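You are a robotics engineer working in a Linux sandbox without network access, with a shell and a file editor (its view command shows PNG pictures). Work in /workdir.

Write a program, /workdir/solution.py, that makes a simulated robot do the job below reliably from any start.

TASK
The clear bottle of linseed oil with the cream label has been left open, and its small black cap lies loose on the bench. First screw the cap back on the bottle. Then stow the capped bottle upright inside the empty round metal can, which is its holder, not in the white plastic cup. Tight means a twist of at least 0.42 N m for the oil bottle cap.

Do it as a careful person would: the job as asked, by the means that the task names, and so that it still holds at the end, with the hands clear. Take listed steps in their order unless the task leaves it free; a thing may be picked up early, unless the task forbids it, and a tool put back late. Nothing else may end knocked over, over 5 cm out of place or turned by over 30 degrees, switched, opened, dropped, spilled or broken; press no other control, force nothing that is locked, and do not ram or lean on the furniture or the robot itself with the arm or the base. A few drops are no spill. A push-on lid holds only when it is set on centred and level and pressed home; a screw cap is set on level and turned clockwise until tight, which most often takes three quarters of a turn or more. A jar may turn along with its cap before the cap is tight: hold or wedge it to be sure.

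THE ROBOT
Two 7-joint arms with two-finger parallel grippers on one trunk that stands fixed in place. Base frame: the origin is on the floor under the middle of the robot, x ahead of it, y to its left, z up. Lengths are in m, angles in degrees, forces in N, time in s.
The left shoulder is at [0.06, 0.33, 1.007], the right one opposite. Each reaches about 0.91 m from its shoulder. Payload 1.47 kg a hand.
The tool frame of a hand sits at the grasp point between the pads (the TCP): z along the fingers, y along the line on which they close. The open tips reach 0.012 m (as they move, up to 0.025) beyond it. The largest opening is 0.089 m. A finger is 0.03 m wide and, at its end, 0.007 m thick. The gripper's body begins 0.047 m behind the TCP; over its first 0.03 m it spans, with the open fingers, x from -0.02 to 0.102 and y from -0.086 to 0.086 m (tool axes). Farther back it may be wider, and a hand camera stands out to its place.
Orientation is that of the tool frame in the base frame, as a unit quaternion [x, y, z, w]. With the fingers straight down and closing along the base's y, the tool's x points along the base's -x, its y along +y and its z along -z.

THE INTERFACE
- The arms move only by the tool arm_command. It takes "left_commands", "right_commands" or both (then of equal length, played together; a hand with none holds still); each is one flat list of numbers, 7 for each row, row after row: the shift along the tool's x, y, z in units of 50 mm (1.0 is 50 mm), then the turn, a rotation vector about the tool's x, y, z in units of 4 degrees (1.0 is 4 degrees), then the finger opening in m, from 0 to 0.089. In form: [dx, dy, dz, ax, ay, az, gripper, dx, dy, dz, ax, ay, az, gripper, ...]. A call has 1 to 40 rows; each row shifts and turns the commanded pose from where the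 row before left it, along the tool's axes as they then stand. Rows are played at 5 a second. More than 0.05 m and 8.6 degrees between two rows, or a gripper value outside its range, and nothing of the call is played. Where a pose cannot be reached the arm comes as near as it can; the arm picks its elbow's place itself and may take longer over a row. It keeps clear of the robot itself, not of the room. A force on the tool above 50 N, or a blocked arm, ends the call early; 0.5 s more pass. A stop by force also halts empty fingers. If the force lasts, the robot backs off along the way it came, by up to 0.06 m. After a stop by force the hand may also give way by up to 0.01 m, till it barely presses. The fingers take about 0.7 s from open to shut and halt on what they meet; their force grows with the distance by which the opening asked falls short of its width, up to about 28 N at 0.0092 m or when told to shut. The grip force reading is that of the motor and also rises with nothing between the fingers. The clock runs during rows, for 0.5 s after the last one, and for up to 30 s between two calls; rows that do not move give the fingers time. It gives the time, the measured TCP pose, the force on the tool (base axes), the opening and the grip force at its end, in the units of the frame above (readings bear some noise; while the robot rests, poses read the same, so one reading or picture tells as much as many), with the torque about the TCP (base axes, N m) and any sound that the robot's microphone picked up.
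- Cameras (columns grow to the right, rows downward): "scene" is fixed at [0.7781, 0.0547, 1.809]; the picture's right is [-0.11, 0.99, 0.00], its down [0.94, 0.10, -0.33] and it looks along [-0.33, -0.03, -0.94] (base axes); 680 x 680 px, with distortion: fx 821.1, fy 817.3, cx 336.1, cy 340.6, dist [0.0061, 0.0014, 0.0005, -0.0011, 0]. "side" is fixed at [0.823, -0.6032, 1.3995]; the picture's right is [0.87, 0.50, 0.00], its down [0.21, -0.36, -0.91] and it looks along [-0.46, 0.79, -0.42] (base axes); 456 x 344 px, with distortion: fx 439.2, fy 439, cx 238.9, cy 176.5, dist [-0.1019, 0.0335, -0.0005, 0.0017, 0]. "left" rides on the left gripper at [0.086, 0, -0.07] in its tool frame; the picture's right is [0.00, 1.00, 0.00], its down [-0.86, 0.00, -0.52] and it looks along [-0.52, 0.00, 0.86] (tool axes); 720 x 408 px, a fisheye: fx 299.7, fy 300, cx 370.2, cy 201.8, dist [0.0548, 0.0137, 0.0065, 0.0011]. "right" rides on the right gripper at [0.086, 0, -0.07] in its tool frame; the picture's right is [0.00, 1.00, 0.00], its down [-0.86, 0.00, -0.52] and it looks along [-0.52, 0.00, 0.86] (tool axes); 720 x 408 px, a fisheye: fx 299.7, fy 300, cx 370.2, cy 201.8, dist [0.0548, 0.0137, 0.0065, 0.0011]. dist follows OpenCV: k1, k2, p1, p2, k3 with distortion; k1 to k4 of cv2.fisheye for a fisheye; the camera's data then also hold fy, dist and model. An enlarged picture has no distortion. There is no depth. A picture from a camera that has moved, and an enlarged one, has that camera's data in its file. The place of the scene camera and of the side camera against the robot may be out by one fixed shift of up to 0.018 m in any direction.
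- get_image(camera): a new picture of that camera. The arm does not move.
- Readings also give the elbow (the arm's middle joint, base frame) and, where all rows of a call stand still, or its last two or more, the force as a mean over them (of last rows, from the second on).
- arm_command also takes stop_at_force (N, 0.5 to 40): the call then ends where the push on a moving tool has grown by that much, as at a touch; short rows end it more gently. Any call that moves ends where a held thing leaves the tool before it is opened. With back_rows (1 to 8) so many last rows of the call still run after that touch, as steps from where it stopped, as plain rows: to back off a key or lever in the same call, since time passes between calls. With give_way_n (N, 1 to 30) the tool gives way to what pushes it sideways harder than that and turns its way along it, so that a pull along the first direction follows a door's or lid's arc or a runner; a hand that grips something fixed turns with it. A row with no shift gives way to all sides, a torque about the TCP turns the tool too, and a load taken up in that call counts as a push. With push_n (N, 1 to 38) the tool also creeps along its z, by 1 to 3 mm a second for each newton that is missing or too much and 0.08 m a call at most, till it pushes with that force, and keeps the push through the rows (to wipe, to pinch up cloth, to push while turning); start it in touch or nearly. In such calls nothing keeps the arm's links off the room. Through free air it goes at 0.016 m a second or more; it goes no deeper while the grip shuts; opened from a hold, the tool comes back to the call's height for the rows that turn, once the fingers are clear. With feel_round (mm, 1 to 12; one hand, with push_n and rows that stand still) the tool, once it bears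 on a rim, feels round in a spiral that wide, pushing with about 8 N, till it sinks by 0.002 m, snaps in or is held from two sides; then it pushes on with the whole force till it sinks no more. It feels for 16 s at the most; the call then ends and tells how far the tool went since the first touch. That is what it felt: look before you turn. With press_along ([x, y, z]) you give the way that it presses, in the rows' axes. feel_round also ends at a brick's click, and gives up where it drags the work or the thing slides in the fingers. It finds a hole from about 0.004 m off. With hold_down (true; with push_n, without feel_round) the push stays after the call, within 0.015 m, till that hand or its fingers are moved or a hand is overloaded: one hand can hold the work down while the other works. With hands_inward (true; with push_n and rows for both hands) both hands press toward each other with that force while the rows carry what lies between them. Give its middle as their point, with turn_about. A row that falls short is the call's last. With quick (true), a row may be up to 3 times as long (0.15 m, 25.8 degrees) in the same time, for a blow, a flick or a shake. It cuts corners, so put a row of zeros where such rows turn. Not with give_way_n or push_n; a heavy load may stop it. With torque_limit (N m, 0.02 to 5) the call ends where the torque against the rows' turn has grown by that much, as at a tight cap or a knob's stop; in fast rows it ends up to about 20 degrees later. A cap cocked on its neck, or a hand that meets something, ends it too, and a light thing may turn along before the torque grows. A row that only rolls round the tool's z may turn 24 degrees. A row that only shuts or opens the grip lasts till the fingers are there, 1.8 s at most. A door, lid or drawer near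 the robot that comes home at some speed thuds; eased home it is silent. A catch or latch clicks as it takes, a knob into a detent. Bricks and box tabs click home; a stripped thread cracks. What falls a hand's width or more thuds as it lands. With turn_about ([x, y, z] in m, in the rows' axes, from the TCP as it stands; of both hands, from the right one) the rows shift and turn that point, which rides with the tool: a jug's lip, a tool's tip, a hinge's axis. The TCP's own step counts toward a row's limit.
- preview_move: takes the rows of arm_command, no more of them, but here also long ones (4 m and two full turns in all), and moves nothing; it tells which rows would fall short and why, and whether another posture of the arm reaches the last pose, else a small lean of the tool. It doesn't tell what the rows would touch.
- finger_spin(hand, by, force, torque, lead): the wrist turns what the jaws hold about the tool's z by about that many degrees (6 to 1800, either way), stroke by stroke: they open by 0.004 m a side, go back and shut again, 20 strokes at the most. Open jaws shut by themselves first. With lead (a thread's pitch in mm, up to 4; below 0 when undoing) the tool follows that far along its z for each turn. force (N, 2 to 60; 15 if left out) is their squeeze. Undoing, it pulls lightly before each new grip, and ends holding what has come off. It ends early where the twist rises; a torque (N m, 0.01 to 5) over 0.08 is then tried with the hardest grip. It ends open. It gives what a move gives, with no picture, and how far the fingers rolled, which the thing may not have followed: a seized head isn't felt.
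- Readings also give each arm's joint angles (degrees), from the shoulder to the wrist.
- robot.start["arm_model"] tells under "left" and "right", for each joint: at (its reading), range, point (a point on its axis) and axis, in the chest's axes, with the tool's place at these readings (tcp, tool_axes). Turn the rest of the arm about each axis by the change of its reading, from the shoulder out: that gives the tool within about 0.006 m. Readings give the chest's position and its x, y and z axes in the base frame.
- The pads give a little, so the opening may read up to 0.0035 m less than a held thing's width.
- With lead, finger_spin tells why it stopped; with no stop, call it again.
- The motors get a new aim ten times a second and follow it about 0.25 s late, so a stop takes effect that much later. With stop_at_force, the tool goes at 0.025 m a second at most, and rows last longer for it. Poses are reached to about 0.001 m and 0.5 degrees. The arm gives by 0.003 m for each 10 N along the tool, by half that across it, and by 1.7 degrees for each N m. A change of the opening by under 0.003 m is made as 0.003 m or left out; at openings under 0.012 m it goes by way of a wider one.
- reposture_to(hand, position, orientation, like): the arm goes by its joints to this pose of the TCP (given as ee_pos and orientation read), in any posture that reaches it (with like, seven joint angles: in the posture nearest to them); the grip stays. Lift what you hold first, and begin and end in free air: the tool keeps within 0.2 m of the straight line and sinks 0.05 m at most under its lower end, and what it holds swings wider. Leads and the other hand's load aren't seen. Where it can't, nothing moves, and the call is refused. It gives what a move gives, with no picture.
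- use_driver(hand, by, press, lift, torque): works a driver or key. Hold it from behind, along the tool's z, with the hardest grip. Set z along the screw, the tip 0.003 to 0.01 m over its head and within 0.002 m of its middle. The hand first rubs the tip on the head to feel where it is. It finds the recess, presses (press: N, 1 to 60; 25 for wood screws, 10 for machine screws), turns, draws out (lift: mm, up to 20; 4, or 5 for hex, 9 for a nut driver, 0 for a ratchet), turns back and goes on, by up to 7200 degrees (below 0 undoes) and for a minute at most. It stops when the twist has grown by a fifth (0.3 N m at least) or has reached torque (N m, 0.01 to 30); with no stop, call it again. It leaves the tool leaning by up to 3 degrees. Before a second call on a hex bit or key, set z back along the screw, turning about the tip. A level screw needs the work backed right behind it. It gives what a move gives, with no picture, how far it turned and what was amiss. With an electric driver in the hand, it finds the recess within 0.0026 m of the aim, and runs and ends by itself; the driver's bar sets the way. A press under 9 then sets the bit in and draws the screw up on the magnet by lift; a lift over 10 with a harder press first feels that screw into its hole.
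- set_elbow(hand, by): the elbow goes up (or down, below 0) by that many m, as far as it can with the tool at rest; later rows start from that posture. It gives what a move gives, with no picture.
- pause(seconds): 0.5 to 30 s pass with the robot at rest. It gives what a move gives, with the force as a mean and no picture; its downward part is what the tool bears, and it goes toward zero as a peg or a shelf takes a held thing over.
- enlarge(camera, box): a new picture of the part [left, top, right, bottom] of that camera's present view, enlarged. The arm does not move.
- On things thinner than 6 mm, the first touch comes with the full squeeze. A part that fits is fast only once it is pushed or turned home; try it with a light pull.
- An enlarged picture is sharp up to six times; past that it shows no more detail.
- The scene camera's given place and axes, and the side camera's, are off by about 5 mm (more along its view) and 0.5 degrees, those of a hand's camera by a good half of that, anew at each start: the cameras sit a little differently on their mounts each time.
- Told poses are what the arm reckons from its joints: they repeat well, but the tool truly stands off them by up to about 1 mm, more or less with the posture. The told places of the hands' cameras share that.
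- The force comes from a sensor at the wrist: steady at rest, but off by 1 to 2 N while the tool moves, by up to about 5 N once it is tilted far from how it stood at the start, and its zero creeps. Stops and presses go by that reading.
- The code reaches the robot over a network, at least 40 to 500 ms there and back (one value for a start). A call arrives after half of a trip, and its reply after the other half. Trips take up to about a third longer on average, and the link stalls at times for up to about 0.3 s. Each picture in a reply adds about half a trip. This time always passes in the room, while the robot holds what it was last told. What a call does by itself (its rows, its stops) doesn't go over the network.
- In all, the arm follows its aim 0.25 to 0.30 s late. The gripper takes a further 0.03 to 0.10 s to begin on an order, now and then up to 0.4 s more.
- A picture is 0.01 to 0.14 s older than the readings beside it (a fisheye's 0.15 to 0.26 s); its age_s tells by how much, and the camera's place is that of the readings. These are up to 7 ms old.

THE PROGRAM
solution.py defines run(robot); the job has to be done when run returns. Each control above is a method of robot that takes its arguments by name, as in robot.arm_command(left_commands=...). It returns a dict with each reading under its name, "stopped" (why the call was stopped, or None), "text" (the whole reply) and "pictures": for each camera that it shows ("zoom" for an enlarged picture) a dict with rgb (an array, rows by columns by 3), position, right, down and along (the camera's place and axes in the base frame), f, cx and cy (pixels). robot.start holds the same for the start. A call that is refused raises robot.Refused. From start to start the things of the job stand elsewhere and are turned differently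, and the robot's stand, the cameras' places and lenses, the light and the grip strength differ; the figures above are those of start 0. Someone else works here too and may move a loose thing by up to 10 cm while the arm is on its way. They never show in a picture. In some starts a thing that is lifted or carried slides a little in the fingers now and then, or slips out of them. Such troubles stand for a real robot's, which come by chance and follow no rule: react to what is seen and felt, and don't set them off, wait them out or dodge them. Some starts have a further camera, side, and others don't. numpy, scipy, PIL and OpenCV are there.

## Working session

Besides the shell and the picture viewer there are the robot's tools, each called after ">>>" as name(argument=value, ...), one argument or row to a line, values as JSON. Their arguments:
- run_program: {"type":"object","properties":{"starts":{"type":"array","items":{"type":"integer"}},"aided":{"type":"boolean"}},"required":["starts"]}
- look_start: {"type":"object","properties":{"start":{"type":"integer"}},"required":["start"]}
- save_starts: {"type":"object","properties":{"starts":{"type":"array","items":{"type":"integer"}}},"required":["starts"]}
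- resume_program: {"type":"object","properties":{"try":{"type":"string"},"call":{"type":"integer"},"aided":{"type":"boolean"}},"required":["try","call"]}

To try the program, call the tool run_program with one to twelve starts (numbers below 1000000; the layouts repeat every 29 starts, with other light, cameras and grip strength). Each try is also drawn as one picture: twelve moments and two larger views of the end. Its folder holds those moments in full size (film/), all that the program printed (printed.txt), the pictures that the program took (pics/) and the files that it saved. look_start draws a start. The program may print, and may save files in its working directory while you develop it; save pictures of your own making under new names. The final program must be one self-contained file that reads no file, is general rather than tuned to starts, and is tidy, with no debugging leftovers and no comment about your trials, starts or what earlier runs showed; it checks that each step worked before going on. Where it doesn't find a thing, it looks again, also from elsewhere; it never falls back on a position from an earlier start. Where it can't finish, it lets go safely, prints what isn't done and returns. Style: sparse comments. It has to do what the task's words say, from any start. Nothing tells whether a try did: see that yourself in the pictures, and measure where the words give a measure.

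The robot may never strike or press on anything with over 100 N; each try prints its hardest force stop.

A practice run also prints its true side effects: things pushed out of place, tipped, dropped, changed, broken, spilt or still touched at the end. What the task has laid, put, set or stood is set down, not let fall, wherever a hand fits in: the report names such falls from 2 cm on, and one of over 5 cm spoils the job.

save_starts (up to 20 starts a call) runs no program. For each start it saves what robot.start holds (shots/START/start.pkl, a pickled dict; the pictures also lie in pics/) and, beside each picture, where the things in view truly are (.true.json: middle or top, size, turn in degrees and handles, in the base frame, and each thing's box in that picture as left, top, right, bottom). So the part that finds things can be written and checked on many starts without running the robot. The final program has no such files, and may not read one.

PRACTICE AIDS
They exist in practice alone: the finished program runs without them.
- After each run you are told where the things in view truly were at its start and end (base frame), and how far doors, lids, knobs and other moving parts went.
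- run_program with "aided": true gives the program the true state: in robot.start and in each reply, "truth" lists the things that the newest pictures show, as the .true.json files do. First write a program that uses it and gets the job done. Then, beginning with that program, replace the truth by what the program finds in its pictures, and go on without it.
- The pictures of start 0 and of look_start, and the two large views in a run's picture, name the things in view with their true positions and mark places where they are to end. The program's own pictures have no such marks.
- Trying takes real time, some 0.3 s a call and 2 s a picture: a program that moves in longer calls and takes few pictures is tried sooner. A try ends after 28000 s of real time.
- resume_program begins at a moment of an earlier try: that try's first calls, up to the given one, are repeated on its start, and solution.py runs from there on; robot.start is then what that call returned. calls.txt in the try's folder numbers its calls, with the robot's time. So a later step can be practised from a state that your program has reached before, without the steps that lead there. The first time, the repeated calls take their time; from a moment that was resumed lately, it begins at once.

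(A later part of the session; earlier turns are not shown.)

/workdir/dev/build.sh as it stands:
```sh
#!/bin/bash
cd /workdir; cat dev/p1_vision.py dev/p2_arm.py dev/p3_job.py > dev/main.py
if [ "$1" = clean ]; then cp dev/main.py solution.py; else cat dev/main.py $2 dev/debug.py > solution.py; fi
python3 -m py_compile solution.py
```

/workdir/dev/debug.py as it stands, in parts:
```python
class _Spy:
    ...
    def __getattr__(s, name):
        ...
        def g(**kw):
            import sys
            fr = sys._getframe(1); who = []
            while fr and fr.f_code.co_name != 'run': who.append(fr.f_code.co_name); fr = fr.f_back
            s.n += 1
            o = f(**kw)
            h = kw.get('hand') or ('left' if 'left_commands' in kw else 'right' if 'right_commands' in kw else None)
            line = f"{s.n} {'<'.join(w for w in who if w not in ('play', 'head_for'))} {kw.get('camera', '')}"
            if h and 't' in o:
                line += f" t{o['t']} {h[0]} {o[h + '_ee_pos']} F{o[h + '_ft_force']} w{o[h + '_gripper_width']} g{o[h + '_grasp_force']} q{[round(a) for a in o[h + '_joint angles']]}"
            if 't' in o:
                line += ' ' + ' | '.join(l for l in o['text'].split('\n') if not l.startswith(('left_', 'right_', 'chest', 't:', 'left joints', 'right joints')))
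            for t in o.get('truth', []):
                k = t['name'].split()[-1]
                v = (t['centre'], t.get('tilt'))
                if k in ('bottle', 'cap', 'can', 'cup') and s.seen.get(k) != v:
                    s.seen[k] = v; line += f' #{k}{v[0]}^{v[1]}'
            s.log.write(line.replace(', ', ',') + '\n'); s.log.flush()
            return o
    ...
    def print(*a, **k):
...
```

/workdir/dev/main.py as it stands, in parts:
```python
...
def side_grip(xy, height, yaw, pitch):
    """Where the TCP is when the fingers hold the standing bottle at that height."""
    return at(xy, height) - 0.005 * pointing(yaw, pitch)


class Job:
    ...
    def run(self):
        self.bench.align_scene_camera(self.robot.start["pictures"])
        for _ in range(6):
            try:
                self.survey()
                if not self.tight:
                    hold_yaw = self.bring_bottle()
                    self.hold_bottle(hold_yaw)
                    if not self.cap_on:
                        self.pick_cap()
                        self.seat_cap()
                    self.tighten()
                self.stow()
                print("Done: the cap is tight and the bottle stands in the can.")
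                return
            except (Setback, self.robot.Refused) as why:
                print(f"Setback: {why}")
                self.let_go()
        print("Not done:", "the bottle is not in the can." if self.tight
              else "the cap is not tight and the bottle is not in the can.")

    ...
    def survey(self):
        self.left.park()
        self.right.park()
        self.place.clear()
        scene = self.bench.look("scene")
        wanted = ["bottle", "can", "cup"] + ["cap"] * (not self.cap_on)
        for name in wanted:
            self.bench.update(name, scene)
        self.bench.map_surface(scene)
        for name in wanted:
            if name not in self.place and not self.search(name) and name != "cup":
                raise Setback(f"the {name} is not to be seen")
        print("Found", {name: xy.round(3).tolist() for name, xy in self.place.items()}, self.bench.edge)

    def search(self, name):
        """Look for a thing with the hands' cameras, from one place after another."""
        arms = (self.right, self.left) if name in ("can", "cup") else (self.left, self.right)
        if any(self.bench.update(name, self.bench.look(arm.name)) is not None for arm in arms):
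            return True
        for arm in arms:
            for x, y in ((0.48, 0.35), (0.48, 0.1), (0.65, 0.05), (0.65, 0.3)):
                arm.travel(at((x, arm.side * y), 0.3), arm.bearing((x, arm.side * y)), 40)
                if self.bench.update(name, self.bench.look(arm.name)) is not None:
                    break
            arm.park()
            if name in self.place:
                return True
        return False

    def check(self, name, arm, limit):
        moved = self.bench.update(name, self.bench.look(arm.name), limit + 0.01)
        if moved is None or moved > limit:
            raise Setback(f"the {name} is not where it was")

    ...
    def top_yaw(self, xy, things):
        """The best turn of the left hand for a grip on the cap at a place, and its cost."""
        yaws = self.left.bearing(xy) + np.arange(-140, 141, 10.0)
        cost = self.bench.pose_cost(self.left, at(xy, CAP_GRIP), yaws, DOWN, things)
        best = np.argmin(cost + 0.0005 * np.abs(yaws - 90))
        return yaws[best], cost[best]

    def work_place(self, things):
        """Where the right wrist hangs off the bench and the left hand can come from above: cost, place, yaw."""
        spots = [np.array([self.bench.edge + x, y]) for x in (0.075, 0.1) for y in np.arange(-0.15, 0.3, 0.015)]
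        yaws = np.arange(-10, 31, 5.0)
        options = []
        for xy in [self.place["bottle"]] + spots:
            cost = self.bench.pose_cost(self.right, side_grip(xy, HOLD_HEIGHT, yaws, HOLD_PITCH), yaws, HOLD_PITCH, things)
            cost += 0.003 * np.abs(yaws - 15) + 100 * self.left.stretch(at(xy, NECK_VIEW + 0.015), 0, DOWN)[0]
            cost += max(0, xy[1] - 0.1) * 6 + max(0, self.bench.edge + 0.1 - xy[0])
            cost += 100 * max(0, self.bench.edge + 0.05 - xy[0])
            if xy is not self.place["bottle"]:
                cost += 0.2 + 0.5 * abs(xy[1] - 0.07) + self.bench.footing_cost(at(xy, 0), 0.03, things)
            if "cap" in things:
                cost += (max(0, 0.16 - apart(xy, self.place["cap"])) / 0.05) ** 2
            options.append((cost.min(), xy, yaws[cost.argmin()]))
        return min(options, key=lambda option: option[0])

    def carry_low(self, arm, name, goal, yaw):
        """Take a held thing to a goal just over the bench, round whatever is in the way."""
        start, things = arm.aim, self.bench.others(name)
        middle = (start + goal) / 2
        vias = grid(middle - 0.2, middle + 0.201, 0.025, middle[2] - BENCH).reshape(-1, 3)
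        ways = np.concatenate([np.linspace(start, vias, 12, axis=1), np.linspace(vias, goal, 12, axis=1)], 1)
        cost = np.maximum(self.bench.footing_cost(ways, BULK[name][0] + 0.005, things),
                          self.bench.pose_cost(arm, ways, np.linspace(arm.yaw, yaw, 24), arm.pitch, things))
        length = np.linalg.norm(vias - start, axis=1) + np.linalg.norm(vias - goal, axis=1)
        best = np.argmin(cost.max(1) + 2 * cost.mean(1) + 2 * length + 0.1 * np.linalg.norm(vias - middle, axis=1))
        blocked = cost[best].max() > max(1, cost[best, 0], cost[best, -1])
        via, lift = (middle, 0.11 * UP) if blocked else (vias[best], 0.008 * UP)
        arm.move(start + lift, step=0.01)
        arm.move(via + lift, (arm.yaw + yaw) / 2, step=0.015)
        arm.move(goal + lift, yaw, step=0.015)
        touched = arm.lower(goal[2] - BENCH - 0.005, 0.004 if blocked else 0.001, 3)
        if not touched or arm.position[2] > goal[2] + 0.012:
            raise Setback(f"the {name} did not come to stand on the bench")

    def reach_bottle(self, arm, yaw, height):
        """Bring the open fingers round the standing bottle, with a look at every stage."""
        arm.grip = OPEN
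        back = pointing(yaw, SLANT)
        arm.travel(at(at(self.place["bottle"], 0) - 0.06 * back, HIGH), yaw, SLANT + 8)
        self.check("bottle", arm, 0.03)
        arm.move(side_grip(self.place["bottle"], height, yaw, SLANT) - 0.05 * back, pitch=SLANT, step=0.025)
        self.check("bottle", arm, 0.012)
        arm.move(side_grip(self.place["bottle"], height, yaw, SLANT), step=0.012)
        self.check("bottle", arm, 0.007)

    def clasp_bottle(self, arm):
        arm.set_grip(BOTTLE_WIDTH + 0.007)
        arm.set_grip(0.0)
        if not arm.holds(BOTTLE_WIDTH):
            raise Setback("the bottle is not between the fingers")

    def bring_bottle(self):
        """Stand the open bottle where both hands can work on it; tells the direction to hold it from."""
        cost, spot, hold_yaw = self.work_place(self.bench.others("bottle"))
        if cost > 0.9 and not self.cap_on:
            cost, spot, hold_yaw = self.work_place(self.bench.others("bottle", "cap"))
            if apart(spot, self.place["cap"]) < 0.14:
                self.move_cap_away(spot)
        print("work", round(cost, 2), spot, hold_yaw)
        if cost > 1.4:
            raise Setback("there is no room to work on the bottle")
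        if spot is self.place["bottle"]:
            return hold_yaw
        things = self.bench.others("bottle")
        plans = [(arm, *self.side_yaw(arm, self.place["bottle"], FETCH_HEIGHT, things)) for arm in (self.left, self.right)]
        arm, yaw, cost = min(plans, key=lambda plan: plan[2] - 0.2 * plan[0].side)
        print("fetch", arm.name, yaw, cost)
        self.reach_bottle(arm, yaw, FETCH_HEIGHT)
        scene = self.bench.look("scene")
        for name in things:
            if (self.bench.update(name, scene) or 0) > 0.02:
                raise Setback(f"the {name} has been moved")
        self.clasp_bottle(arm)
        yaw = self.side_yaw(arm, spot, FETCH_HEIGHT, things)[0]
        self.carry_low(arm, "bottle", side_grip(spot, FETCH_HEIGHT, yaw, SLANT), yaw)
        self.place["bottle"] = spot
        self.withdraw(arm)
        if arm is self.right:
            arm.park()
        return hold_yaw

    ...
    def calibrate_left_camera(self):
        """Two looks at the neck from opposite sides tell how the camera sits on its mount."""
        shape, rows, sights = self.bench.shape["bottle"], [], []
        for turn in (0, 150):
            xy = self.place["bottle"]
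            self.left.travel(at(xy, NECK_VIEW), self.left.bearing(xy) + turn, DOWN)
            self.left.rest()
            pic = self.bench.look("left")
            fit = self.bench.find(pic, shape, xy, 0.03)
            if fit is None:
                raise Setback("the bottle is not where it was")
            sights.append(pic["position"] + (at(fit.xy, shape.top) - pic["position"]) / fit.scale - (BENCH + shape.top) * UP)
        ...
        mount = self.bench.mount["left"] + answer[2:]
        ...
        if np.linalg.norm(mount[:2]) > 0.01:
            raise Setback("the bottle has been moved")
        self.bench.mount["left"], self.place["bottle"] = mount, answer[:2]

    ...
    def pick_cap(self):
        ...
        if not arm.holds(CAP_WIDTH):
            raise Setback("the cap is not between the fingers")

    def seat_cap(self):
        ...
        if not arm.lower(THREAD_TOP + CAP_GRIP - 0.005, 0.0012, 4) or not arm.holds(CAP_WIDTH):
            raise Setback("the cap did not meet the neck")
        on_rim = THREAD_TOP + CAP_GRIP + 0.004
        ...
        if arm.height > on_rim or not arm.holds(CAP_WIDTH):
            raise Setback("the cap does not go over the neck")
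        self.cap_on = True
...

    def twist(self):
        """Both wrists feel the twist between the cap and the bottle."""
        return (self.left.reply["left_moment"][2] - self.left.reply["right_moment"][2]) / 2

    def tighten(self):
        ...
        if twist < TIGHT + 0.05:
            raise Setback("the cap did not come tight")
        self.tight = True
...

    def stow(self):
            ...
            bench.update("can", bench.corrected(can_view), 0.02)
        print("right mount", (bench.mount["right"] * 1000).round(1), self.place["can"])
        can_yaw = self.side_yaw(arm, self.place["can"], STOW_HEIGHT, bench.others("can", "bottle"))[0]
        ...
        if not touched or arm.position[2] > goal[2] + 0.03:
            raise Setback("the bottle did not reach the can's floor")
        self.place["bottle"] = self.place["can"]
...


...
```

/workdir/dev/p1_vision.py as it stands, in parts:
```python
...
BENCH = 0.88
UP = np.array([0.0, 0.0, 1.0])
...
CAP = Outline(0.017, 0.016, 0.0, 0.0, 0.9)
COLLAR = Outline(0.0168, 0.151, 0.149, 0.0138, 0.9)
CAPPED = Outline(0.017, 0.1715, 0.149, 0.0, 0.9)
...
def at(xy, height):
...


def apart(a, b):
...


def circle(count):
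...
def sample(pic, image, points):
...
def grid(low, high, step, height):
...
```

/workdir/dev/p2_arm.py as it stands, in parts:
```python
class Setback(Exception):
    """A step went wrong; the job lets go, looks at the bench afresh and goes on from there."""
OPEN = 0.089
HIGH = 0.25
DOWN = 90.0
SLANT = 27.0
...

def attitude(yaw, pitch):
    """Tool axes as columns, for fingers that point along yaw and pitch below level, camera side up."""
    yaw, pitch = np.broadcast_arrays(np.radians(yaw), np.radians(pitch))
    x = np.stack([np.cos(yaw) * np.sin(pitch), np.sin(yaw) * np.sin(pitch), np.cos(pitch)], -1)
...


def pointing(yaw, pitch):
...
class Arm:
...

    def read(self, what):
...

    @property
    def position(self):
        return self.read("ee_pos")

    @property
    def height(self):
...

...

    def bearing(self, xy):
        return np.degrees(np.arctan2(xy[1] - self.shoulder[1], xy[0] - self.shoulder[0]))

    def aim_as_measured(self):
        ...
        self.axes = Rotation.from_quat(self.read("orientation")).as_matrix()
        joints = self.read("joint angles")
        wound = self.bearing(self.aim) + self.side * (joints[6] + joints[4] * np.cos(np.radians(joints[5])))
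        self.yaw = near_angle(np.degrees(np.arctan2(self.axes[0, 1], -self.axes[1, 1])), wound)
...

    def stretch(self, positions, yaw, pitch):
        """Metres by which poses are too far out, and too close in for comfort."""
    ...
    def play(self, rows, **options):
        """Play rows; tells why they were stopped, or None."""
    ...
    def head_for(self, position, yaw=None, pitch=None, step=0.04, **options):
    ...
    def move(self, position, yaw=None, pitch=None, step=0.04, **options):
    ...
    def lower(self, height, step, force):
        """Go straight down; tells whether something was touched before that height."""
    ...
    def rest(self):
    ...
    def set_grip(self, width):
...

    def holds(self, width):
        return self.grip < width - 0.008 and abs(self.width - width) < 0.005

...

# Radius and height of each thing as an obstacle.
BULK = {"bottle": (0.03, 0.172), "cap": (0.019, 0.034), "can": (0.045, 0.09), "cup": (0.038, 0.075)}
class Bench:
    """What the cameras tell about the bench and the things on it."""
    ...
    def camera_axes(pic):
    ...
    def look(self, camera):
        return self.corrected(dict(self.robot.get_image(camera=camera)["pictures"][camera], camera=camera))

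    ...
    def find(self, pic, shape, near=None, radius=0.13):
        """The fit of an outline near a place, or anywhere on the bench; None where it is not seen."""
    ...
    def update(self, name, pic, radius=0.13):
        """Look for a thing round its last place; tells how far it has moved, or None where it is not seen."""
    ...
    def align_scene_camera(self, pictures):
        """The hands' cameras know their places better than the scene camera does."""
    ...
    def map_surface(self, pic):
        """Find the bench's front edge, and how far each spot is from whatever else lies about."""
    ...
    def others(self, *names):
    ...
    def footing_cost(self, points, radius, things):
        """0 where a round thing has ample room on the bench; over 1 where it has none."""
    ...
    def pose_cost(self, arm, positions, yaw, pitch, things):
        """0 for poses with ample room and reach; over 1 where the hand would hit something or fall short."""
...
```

```bash
cd /workdir && python3 - <<'E'
import re
s=open('dev/p2_arm.py').read()
a=s.index('    def holds(self, width):'); b=s.index('# Radius and height of each thing')
s=s[:a]+'''    def clasp(self, width):
        """Ease the fingers on to a thing, then squeeze; tells whether it is between them."""
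        self.set_grip(width + 0.006)
        self.set_grip(0.0)
        return self.holds(width)

    def holds(self, width):
        return self.grip == 0 and abs(self.width - width) < 0.0035

    def withdraw(self):
        """Open the fingers and take them up and away from what they were round."""
        from_above = self.pitch > 70
        if self.grip == 0:
            self.set_grip(min(self.width + 0.018, OPEN) if from_above else OPEN)
        if self.height < HIGH - 0.01:
            if not from_above:
                self.move(self.aim - 0.05 * pointing(self.yaw, self.pitch), step=0.015)
            self.move(at(self.aim, max(self.height, HIGH)), pitch=np.clip(self.pitch, SLANT, DOWN), step=0.025)

    def astray(self):
        turn = Rotation.from_quat(self.read("orientation")).inv() * Rotation.from_matrix(self.axes)
        return np.linalg.norm(self.position - self.aim) > 0.006 or turn.magnitude() > 0.03

    def travel(self, position, yaw, pitch):
        """Take the empty hand to a pose by a way above everything on the bench."""
        self.withdraw()
        if pitch > 70 and abs(self.joints[4]) > 80:
            self.park()
        above = at(position, max(position[2] - BENCH, HIGH))
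        if self.head_for(above, yaw, pitch) or self.astray():
            self.aim_as_measured()
            self.park()
            self.move(above, yaw, pitch)
        if position[2] < above[2]:
            self.move(position, step=0.025)

    def park(self):
        """Go out of the way, and undo any twist that the arm has worked itself into."""
        home, pitch, posture = np.array([0.42, self.side * 0.33, BENCH + 0.33]), 45.0, [0, -30, 0, 125, 0, 40, 0]
        self.withdraw()
        if np.linalg.norm(self.position - home) > 0.01:
            self.head_for(home, pitch=max(self.pitch, pitch))
        if abs(self.yaw) + abs(self.pitch - pitch) > 3:
            self.head_for(home, 0.0, pitch)
        if self.astray() or np.abs(self.joints - posture).max() > 60:
            self.reply = self.robot.reposture_to(hand=self.name, position=home.tolist(), like=posture,
                                                 orientation=Rotation.from_matrix(attitude(0, pitch)).as_quat().tolist())
            self.rest()
            self.aim_as_measured()
        if np.linalg.norm(self.position - home) > 0.02:
            raise Setback(f"the {self.name} hand does not get clear")


'''+s[b:]
s=s.replace('HIGH = 0.25','HIGH = 0.235')
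s=s.replace('''    def bearing(self, xy):''','''    @property
    def joints(self):
        return self.read("joint angles")

    def bearing(self, xy):''')
s=s.replace('''        joints = self.read("joint angles")
''','''        joints = self.joints
''')
open('dev/p2_arm.py','w').write(s)
s=open('dev/p1_vision.py').read()
s+='''

def held_cap_depth(pic, tcp):
    """How far under the TCP the lower edge of the held cap is, by where its black top ends."""
    away = np.arctan2(*(tcp - pic["position"])[1::-1]) + np.linspace(-0.4, 0.4, 9)
    rim = tcp + (CAP.radius - 0.001) * np.stack([np.cos(away), np.sin(away), 0 * away], 1)
    depths = np.arange(0.026, -0.006, -0.0002)
    light = np.median(sample(pic, pic["rgb"].mean(2, dtype=np.float32), rim[:, None] - depths[:, None] * UP), 0)
    return CAP.top + depths[np.argmax(light > 1.5 * light[:10].mean() + 8)]
'''
open('dev/p1_vision.py','w').write(s)
E
cat > dev/p3_job.py <<'E'


BOTTLE_WIDTH, CAP_WIDTH = 0.0588, 0.0332
FETCH_HEIGHT, HOLD_HEIGHT, STOW_HEIGHT = 0.098, 0.078, 0.108
HOLD_PITCH = 9.0
CAP_GRIP = 0.027            # TCP over the cap's lower edge; the fingertips end 3 mm above it
NECK_TOP, THREAD_TOP = 0.168, 0.159
WOUND_UP = 150.0            # turn of the left wrist that leaves it room for a long clockwise stroke
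TIGHT, TWIST_AIM = 0.42, 0.6
ATTEMPTS = 12


def side_grip(xy, height, yaw, pitch=SLANT):
    """Where the TCP is when the fingers hold the standing bottle at that height."""
    return at(xy, height) - 0.005 * pointing(yaw, pitch)


class Job:
    def __init__(self, robot):
        self.robot = robot
        self.left, self.right = Arm(robot, "left"), Arm(robot, "right")
        self.bench = Bench(robot)
        self.place = self.bench.place
        self.cap_on = self.tight = self.set_down = False

    def run(self):
        self.bench.align_scene_camera(self.robot.start["pictures"])
        done = any(self.attempt(self.work) for _ in range(ATTEMPTS))
        if not self.attempt(self.clear_hands):
            print("Not done: the hands are not clear.")
        if done:
            print("Done: the cap is tight and the bottle stands in the can.")
        else:
            print("Not done:", "" if self.tight else "the cap is not tight, and", "the bottle is not in the can.")

    def attempt(self, action):
        try:
            action()
        except (Setback, self.robot.Refused) as why:
            print(f"Setback: {why}")
            return False
        return True

    def work(self):
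        self.clear_hands()
        self.survey()
        if not self.tight:
            self.hold_bottle(self.bring_bottle())
            if not self.cap_on:
                self.pick_cap()
                self.seat_cap()
            self.tighten()
        self.stow()

    def clear_hands(self):
        """Put down whatever is held. The left hand goes first, since it works above the right one."""
        for arm in (self.left, self.right):
            arm.rest()
            arm.aim_as_measured()
            if arm.grip == 0 and arm.width > 0.01:
                if arm.pitch > 70 and arm.width < 0.045 and not self.cap_on:
                    self.take_back(arm, "cap")
                arm.lower(0.02, 0.003, 3)
                if arm.pitch < 70 and arm.height > (0.16 if arm.width > 0.05 else 0.21):
                    self.take_back(arm, "bottle")
                    arm.lower(0.08, 0.003, 3)
            arm.park()

    def take_back(self, arm, name):
        if arm.height > 0.1:
            arm.move(at(arm.aim, max(arm.height + 0.02, HIGH)), step=0.01)
            arm.move(at(self.place[name], arm.height), step=0.02)

    def survey(self):
        bench = self.bench
        scene = bench.look("scene")
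        if "bottle" in self.place and not self.cap_on:
            self.cap_on = bool(bench.find(scene, CAPPED, self.place["bottle"], 0.03))
        bench.shape["bottle"] = CAPPED if self.cap_on else COLLAR
        self.place.clear()
        for name in ["can", "cup", "bottle"] + ["cap"] * (not self.cap_on):
            if bench.update(name, scene) is None and not self.search(name) and name != "cup":
                raise Setback(f"the {name} is not to be seen")
        bench.map_surface(scene)
        print("found", {name: xy.round(3).tolist() for name, xy in self.place.items()}, bench.edge)

    def search(self, name):
        """Look for a thing with the hands' cameras, from one place after another."""
        views = [(arm, (x, arm.side * y)) for arm in (self.right, self.left) for x in (0.48, 0.68) for y in (0.35, 0.08)]
        if name == "bottle" and self.tight:
            views.insert(0, (self.right, self.place["can"]))
        for arm, xy in views:
            yaw = arm.bearing(xy)
            arm.travel(at(xy, 0.27) - 0.05 * pointing(yaw, 0), yaw, SLANT + 8)
            seen = self.bench.update(name, self.bench.look(arm.name)) is not None
            arm.park()
            if seen:
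                return True
        return False

    def check(self, name, pic, limit):
        moved = self.bench.update(name, pic, limit + 0.01)
        if moved is None or moved > limit:
            raise Setback(f"the {name} is not where it was")

    def side_yaw(self, arm, places, height, things):
        """The best direction for a slanted grip round the bottle at some places, and its cost."""
        offsets = np.arange(-50, 51, 5.0)
        yaws = arm.bearing(places[-1]) + offsets
        grips = np.array([side_grip(xy, height, yaws) - back * pointing(yaws, SLANT) for xy in places for back in (0, 0.05)])
        cost = self.bench.pose_cost(arm, grips, yaws, SLANT, things) + 100 * arm.stretch(grips + 0.125 * UP, yaws, SLANT)[0]
        best = np.argmin(cost.max(0) + 0.002 * np.abs(offsets))
        return yaws[best], cost[:, best].max()

    def top_yaw(self, xy, things):
        """The best turn of the left hand for a grip on the cap at a place, and its cost."""
        yaws = self.left.bearing(xy) + np.arange(-140, 141, 10.0)
        cost = self.bench.pose_cost(self.left, at(xy, CAP_GRIP), yaws, DOWN, things)
        best = np.argmin(cost + 0.0005 * np.abs(yaws - 90))
        return yaws[best], cost[best]

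    def work_place(self, things):
        """Where the right wrist hangs off the bench and the left hand can come from above: cost, place, yaw."""
        spots = [np.array([self.bench.edge + x, y]) for x in (0.075, 0.1) for y in np.arange(-0.15, 0.3, 0.015)]
        yaws = np.arange(-10, 31, 5.0)
        options = []
        for xy in [self.place["bottle"]] + spots:
            cost = self.bench.pose_cost(self.right, side_grip(xy, HOLD_HEIGHT, yaws, HOLD_PITCH), yaws, HOLD_PITCH, things)
            cost += 0.003 * np.abs(yaws - 15) + 100 * self.left.stretch(at(xy, HIGH + 0.015), 0, DOWN)[0]
            cost += max(0, xy[1] - 0.1) * 6 + max(0, self.bench.edge + 0.1 - xy[0])
            cost += 100 * max(0, self.bench.edge + 0.05 - xy[0])
            if xy is not self.place["bottle"]:
                cost += 0.2 + 0.5 * abs(xy[1] - 0.07) + self.bench.footing_cost(at(xy, 0), 0.03, things)
            if "cap" in things:
                cost += (max(0, 0.16 - apart(xy, self.place["cap"])) / 0.05) ** 2
            options.append((cost.min(), xy, yaws[cost.argmin()]))
        return min(options, key=lambda option: option[0])

    def carry_low(self, arm, name, goal, yaw):
        """Take a held thing to a goal just over the bench, round whatever is in the way."""
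        start, things = arm.aim, self.bench.others(name)
        middle = (start + goal) / 2
        vias = grid(middle - 0.2, middle + 0.201, 0.025, middle[2] - BENCH).reshape(-1, 3)
        ways = np.concatenate([np.linspace(start, vias, 12, axis=1), np.linspace(vias, goal, 12, axis=1)], 1)
        cost = np.maximum(self.bench.footing_cost(ways, BULK[name][0] + 0.005, things),
                          self.bench.pose_cost(arm, ways, np.linspace(arm.yaw, yaw, 24), arm.pitch, things))
        length = np.linalg.norm(vias - start, axis=1) + np.linalg.norm(vias - goal, axis=1)
        best = np.argmin(cost.max(1) + 2 * cost.mean(1) + 2 * length + 0.1 * np.linalg.norm(vias - middle, axis=1))
        blocked = cost[best].max() > max(1, cost[best, 0], cost[best, -1])
        print("carry", cost[best].max(), blocked, vias[best], goal, yaw)
        via, lift = (middle, 0.11 * UP) if blocked else (vias[best], 0.008 * UP)
        arm.move(start + lift, step=0.01)
        arm.move(via + lift, (arm.yaw + yaw) / 2, step=0.015)
        arm.move(goal + lift, yaw, step=0.015)
        touched = arm.lower(goal[2] - BENCH - 0.008, 0.004 if blocked else 0.001, 3)
        if not touched or arm.position[2] > goal[2] + 0.012:
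            raise Setback(f"the {name} did not come to rest on the bench")

    def sight_bottle(self, arm, limit):
        """Look at the bottle; the size of its top also tells how far out the camera sits along its view."""
        shape, pic = self.bench.shape["bottle"], self.bench.look(arm.name)
        fit = self.bench.find(pic, shape, self.place["bottle"], limit + 0.01)
        if fit is None or apart(fit.xy, self.place["bottle"]) > limit:
            raise Setback("the bottle is not where it was")
        top = place_by_size(pic, shape, fit)
        shift = (BENCH + shape.top - top[2]) / pic["along"][2]
        self.bench.mount[arm.name][2] += shift
        self.place["bottle"] = (top + shift * np.asarray(pic["along"]))[:2]

    def reach_bottle(self, arm, yaw, height):
        """Bring the open fingers round the standing bottle, with a look at every stage."""
        arm.grip = OPEN
        arm.travel(at(self.place["bottle"], HIGH + 0.015) - 0.055 * pointing(yaw, 0), yaw, SLANT + 8)
        self.sight_bottle(arm, 0.03)
        arm.move(side_grip(self.place["bottle"], height, yaw) - 0.05 * pointing(yaw, SLANT), pitch=SLANT, step=0.025)
        self.sight_bottle(arm, 0.012)
        arm.move(side_grip(self.place["bottle"], height, yaw), step=0.012)
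        self.sight_bottle(arm, 0.007)

    def move_bottle(self, arm, spot):
        things = self.bench.others("bottle")
        self.reach_bottle(arm, self.side_yaw(arm, [self.place["bottle"]], FETCH_HEIGHT, things)[0], FETCH_HEIGHT)
        scene = self.bench.look("scene")
        for name, xy in things.items():
            fit = self.bench.find(scene, self.bench.shape[name], xy)
            if fit and apart(fit.xy, xy) > 0.025:
                raise Setback(f"the {name} has been moved")
        if not arm.clasp(BOTTLE_WIDTH):
            raise Setback("the bottle is not between the fingers")
        yaw = self.side_yaw(arm, [spot], FETCH_HEIGHT, things)[0]
        self.carry_low(arm, "bottle", side_grip(spot, FETCH_HEIGHT, yaw), yaw)
        self.place["bottle"] = spot[:2]
        arm.withdraw()

    def bring_bottle(self):
        """Stand the open bottle where both hands can work on it; tells the direction to hold it from."""
        cost, spot, hold_yaw = self.work_place(self.bench.others("bottle"))
        if cost > 0.9 and not self.cap_on:
            cost, spot, hold_yaw = self.work_place(self.bench.others("bottle", "cap"))
            if apart(spot, self.place["cap"]) < 0.14:
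                self.move_cap_away(spot)
        print("work", round(cost, 2), spot, hold_yaw)
        if cost > 1.4:
            raise Setback("there is no room to work on the bottle")
        if spot is not self.place["bottle"]:
            things = self.bench.others("bottle")
            self.move_bottle(min((self.left, self.right), key=lambda arm: (
                self.side_yaw(arm, [self.place["bottle"]], FETCH_HEIGHT, things)[1] - 0.2 * arm.side)), spot)
            self.right.park()
        return hold_yaw

    def move_cap_away(self, spot):
        things = self.bench.others("cap")
        options = [xy for xy in grid((self.bench.edge + 0.1, 0.0), (self.bench.edge + 0.25, 0.5), 0.025, 0).reshape(-1, 3)
                   if apart(xy, spot) > 0.17 and xy[1] > spot[1]]
        goal = min(options, key=lambda xy: apart(xy, self.place["cap"]) + self.top_yaw(xy, things)[1]
                   + self.bench.footing_cost(xy, 0.05, things) + 100 * self.left.stretch(at(xy, HIGH + 0.015), 0, DOWN)[0])
        self.pick_cap()
        self.carry_low(self.left, "cap", at(goal, CAP_GRIP), self.top_yaw(goal, things)[0])
        self.place["cap"] = goal[:2]
        self.left.park()

    def calibrate_left_camera(self):
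        """Two looks at the neck from opposite sides tell how the camera sits on its mount."""
        shape, rows, sights = self.bench.shape["bottle"], [], []
        for turn in (0, WOUND_UP):
            xy = self.place["bottle"]
            self.left.travel(at(xy, HIGH), self.left.bearing(xy) + turn, DOWN)
            self.left.rest()
            pic = self.bench.look("left")
            fit = self.bench.find(pic, shape, xy, 0.03)
            if fit is None:
                raise Setback("the bottle is not where it was")
            sights.append(place_by_size(pic, shape, fit) - (BENCH + shape.top) * UP)
            rows.append(np.c_[np.eye(3)[:, :2], -self.bench.camera_axes(pic)])
        answer = np.linalg.lstsq(np.vstack(rows), np.concatenate(sights), rcond=None)[0]
        mount = self.bench.mount["left"] + answer[2:]
        print("mount", (mount * 1000).round(1), answer[:2])
        if np.linalg.norm(mount[:2]) > 0.012:
            raise Setback("the bottle has been moved")
        self.bench.mount["left"], self.place["bottle"] = mount, answer[:2]

    def hold_bottle(self, yaw):
        self.calibrate_left_camera()
        xy = self.place["bottle"]
        self.left.travel(at((xy[0] - 0.05, xy[1] + 0.25), HIGH + 0.015), 100, DOWN)
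        self.reach_bottle(self.right, yaw, STOW_HEIGHT)
        if apart(xy, self.place["bottle"]) > 0.012:
            raise Setback("the bottle has been moved")
        self.bench.mount["right"] += HAND_CAMERA.T @ self.right.axes.T @ [*(xy - self.place["bottle"]), 0]
        print("right mount", (self.bench.mount["right"] * 1000).round(1))
        self.place["bottle"] = xy
        self.right.move(side_grip(xy, HOLD_HEIGHT, yaw, HOLD_PITCH), pitch=HOLD_PITCH, step=0.004, stop_at_force=8)
        if not self.right.clasp(BOTTLE_WIDTH):
            raise Setback("the bottle is not between the fingers")

    def pick_cap(self):
        arm = self.left
        yaw = self.top_yaw(self.place["cap"], self.bench.others("cap"))[0]
        arm.grip = 0.056
        arm.travel(at(self.place["cap"], HIGH), yaw, DOWN)
        self.check("cap", self.bench.look("left"), 0.025)
        arm.move(at(self.place["cap"], 0.07), step=0.025)
        arm.rest()
        self.check("cap", self.bench.look("left"), 0.012)
        arm.move(at(self.place["cap"], CAP_GRIP), step=0.005, stop_at_force=5)
        if not arm.clasp(CAP_WIDTH):
            raise Setback("the cap is not between the fingers")

    def seat_cap(self):
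        arm = self.left
        arm.move(at(arm.aim, HIGH), step=0.03)
        arm.move(at(self.place["bottle"], HIGH), arm.bearing(self.place["bottle"]) + WOUND_UP, step=0.03)
        arm.rest()
        pic = self.bench.look("left")
        print("cap depth", held_cap_depth(pic, arm.position))
        if not arm.holds(CAP_WIDTH) or abs(held_cap_depth(pic, arm.position) - CAP_GRIP) > 0.0045:
            raise Setback("the cap has slid in the fingers")
        self.check("bottle", pic, 0.01)
        arm.move(at(self.place["bottle"], NECK_TOP + CAP_GRIP + 0.013), step=0.01)
        if not arm.lower(THREAD_TOP + CAP_GRIP - 0.012, 0.0012, 4):
            raise Setback("the cap did not meet the neck")
        for _ in range(3):
            lower_edge = arm.height - held_cap_depth(self.bench.look("left"), arm.position)
            print("edge", lower_edge, arm.height - CAP_GRIP)
            if arm.holds(CAP_WIDTH) and lower_edge < (THREAD_TOP + NECK_TOP) / 2:
                break
            arm.play([[0] * 6] * 10, push_n=8, feel_round=5)
        else:
            raise Setback("the cap does not go over the neck")
        self.cap_on = True
        self.bench.shape["bottle"] = CAPPED
        del self.place["cap"]

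    def grip_cap_on_neck(self):
        arm, xy = self.left, self.place["bottle"]
        arm.set_grip(CAP_WIDTH + 0.018)
        arm.travel(at(xy, NECK_TOP + CAP_GRIP + 0.015), arm.bearing(xy) + WOUND_UP, DOWN)
        arm.move(at(xy, THREAD_TOP + CAP_GRIP - 0.002), step=0.004, stop_at_force=5)
        if not arm.clasp(CAP_WIDTH):
            raise Setback("the cap is not between the fingers")

    def twist(self):
        """Both wrists feel the twist between the cap and the bottle."""
        return (self.left.reply["left_moment"][2] - self.left.reply["right_moment"][2]) / 2

    def screw_stroke(self):
        """Run the cap down as far as the wrist goes, then draw it up in small steps; tells the twist that it bears."""
        arm = self.left
        arm.rest()
        zero = self.twist()
        arm.play([[0, 0, 0, 0, 0, 1.5]] * int((arm.joints[6] + 135) / 6), push_n=5, torque_limit=0.25)
        for _ in range(10):
            arm.play([[0, 0, 0, 0, 0, 0.75], [0] * 6])
            print("twist", round(self.twist() - zero, 2))
            if self.twist() - zero > TWIST_AIM:
                break
        return self.twist() - zero

    def tighten(self):
        arm = self.left
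        for stroke in range(5):
            if stroke or not arm.holds(CAP_WIDTH) or abs(arm.height - THREAD_TOP - CAP_GRIP) > 0.0035:
                self.grip_cap_on_neck()
            if self.screw_stroke() > TIGHT + 0.06:
                break
        else:
            raise Setback("the cap did not come tight")
        print("edge", arm.height - held_cap_depth(self.bench.look("left"), arm.position), arm.height - CAP_GRIP)
        self.tight = True
        arm.park()
        self.right.withdraw()

    def spot_beside_can(self):
        things = self.bench.others("bottle")
        spots = [at(self.place["can"], 0) + distance * way for distance in (0.11, 0.135) for way in circle(18)]
        return min(spots, key=lambda spot: (
            self.bench.footing_cost(spot, 0.035, things) + self.side_yaw(self.right, [spot], FETCH_HEIGHT, things)[1]
            + apart(spot, self.place["bottle"]) + 2 * max(0, self.bench.edge + 0.14 - spot[0])))

    def stow(self):
        arm, bench = self.right, self.bench
        if apart(self.place["bottle"], self.place["can"]) > 0.18:
            self.move_bottle(arm, self.spot_beside_can())
        inside = apart(self.place["bottle"], self.place["can"]) < 0.035
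        if inside and self.set_down:
            return
        things = bench.others("bottle")
        yaw, cost = self.side_yaw(arm, [self.place["can"]], STOW_HEIGHT, bench.others("bottle", "can"))
        print("can yaw", yaw, cost)
        arm.grip = OPEN
        arm.travel(at(self.place["can"], HIGH + 0.015) - 0.055 * pointing(yaw, 0), yaw, SLANT + 8)
        self.check("can", bench.look("right"), 0.03)
        self.reach_bottle(arm, yaw if inside else self.side_yaw(arm, [self.place["bottle"]], STOW_HEIGHT, things)[0], STOW_HEIGHT)
        if not arm.clasp(BOTTLE_WIDTH):
            raise Setback("the bottle is not between the fingers")
        goal, lift = side_grip(self.place["can"], STOW_HEIGHT, yaw), (0.015 if inside else 0.12) * UP
        arm.move(arm.aim + lift, step=0.02)
        if not arm.holds(BOTTLE_WIDTH):
            raise Setback("the bottle has slid in the fingers")
        arm.move(goal + lift, yaw, step=0.02)
        if not arm.lower(STOW_HEIGHT - 0.006, 0.004, 3) or arm.height > STOW_HEIGHT + 0.04:
            raise Setback("the bottle did not reach the can's floor")
        print("lowered", arm.position[2] - goal[2])
        self.set_down, self.place["bottle"] = True, self.place["can"]
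        arm.withdraw()
        pic = bench.look("right")
        self.check("bottle", pic, 0.02)
        self.check("can", pic, 0.02)


def run(robot):
    Job(robot).run()
E
python3 - <<'E'
s=open('/workdir/dev/p1_vision.py').read()
s=s.replace('''

def held_cap_depth''','''

def place_by_size(pic, shape, fit):
    """Where the top of a fitted outline is in space, going by how large it looks."""
    return pic["position"] + (at(fit.xy, shape.top) - pic["position"]) / fit.scale


def held_cap_depth''')
open('/workdir/dev/p1_vision.py','w').write(s)
s=open('/workdir/dev/p2_arm.py').read()
s=s.replace('''

def attitude(''','''
# A hand camera's right, down and along as columns, in the tool frame.
HAND_CAMERA = np.array([[0, -0.86, -0.52], [1, 0, 0], [0, -0.52, 0.86]])


def attitude(''',1)
open('/workdir/dev/p2_arm.py','w').write(s)
E
dev/build.sh dbg; sed -i "s/while fr and fr.f_code.co_name != 'run'/while fr and fr.f_code.co_name not in ('run', 'work', 'attempt')/" dev/debug.py; dev/build.sh dbg
```

```text
(no output)
```

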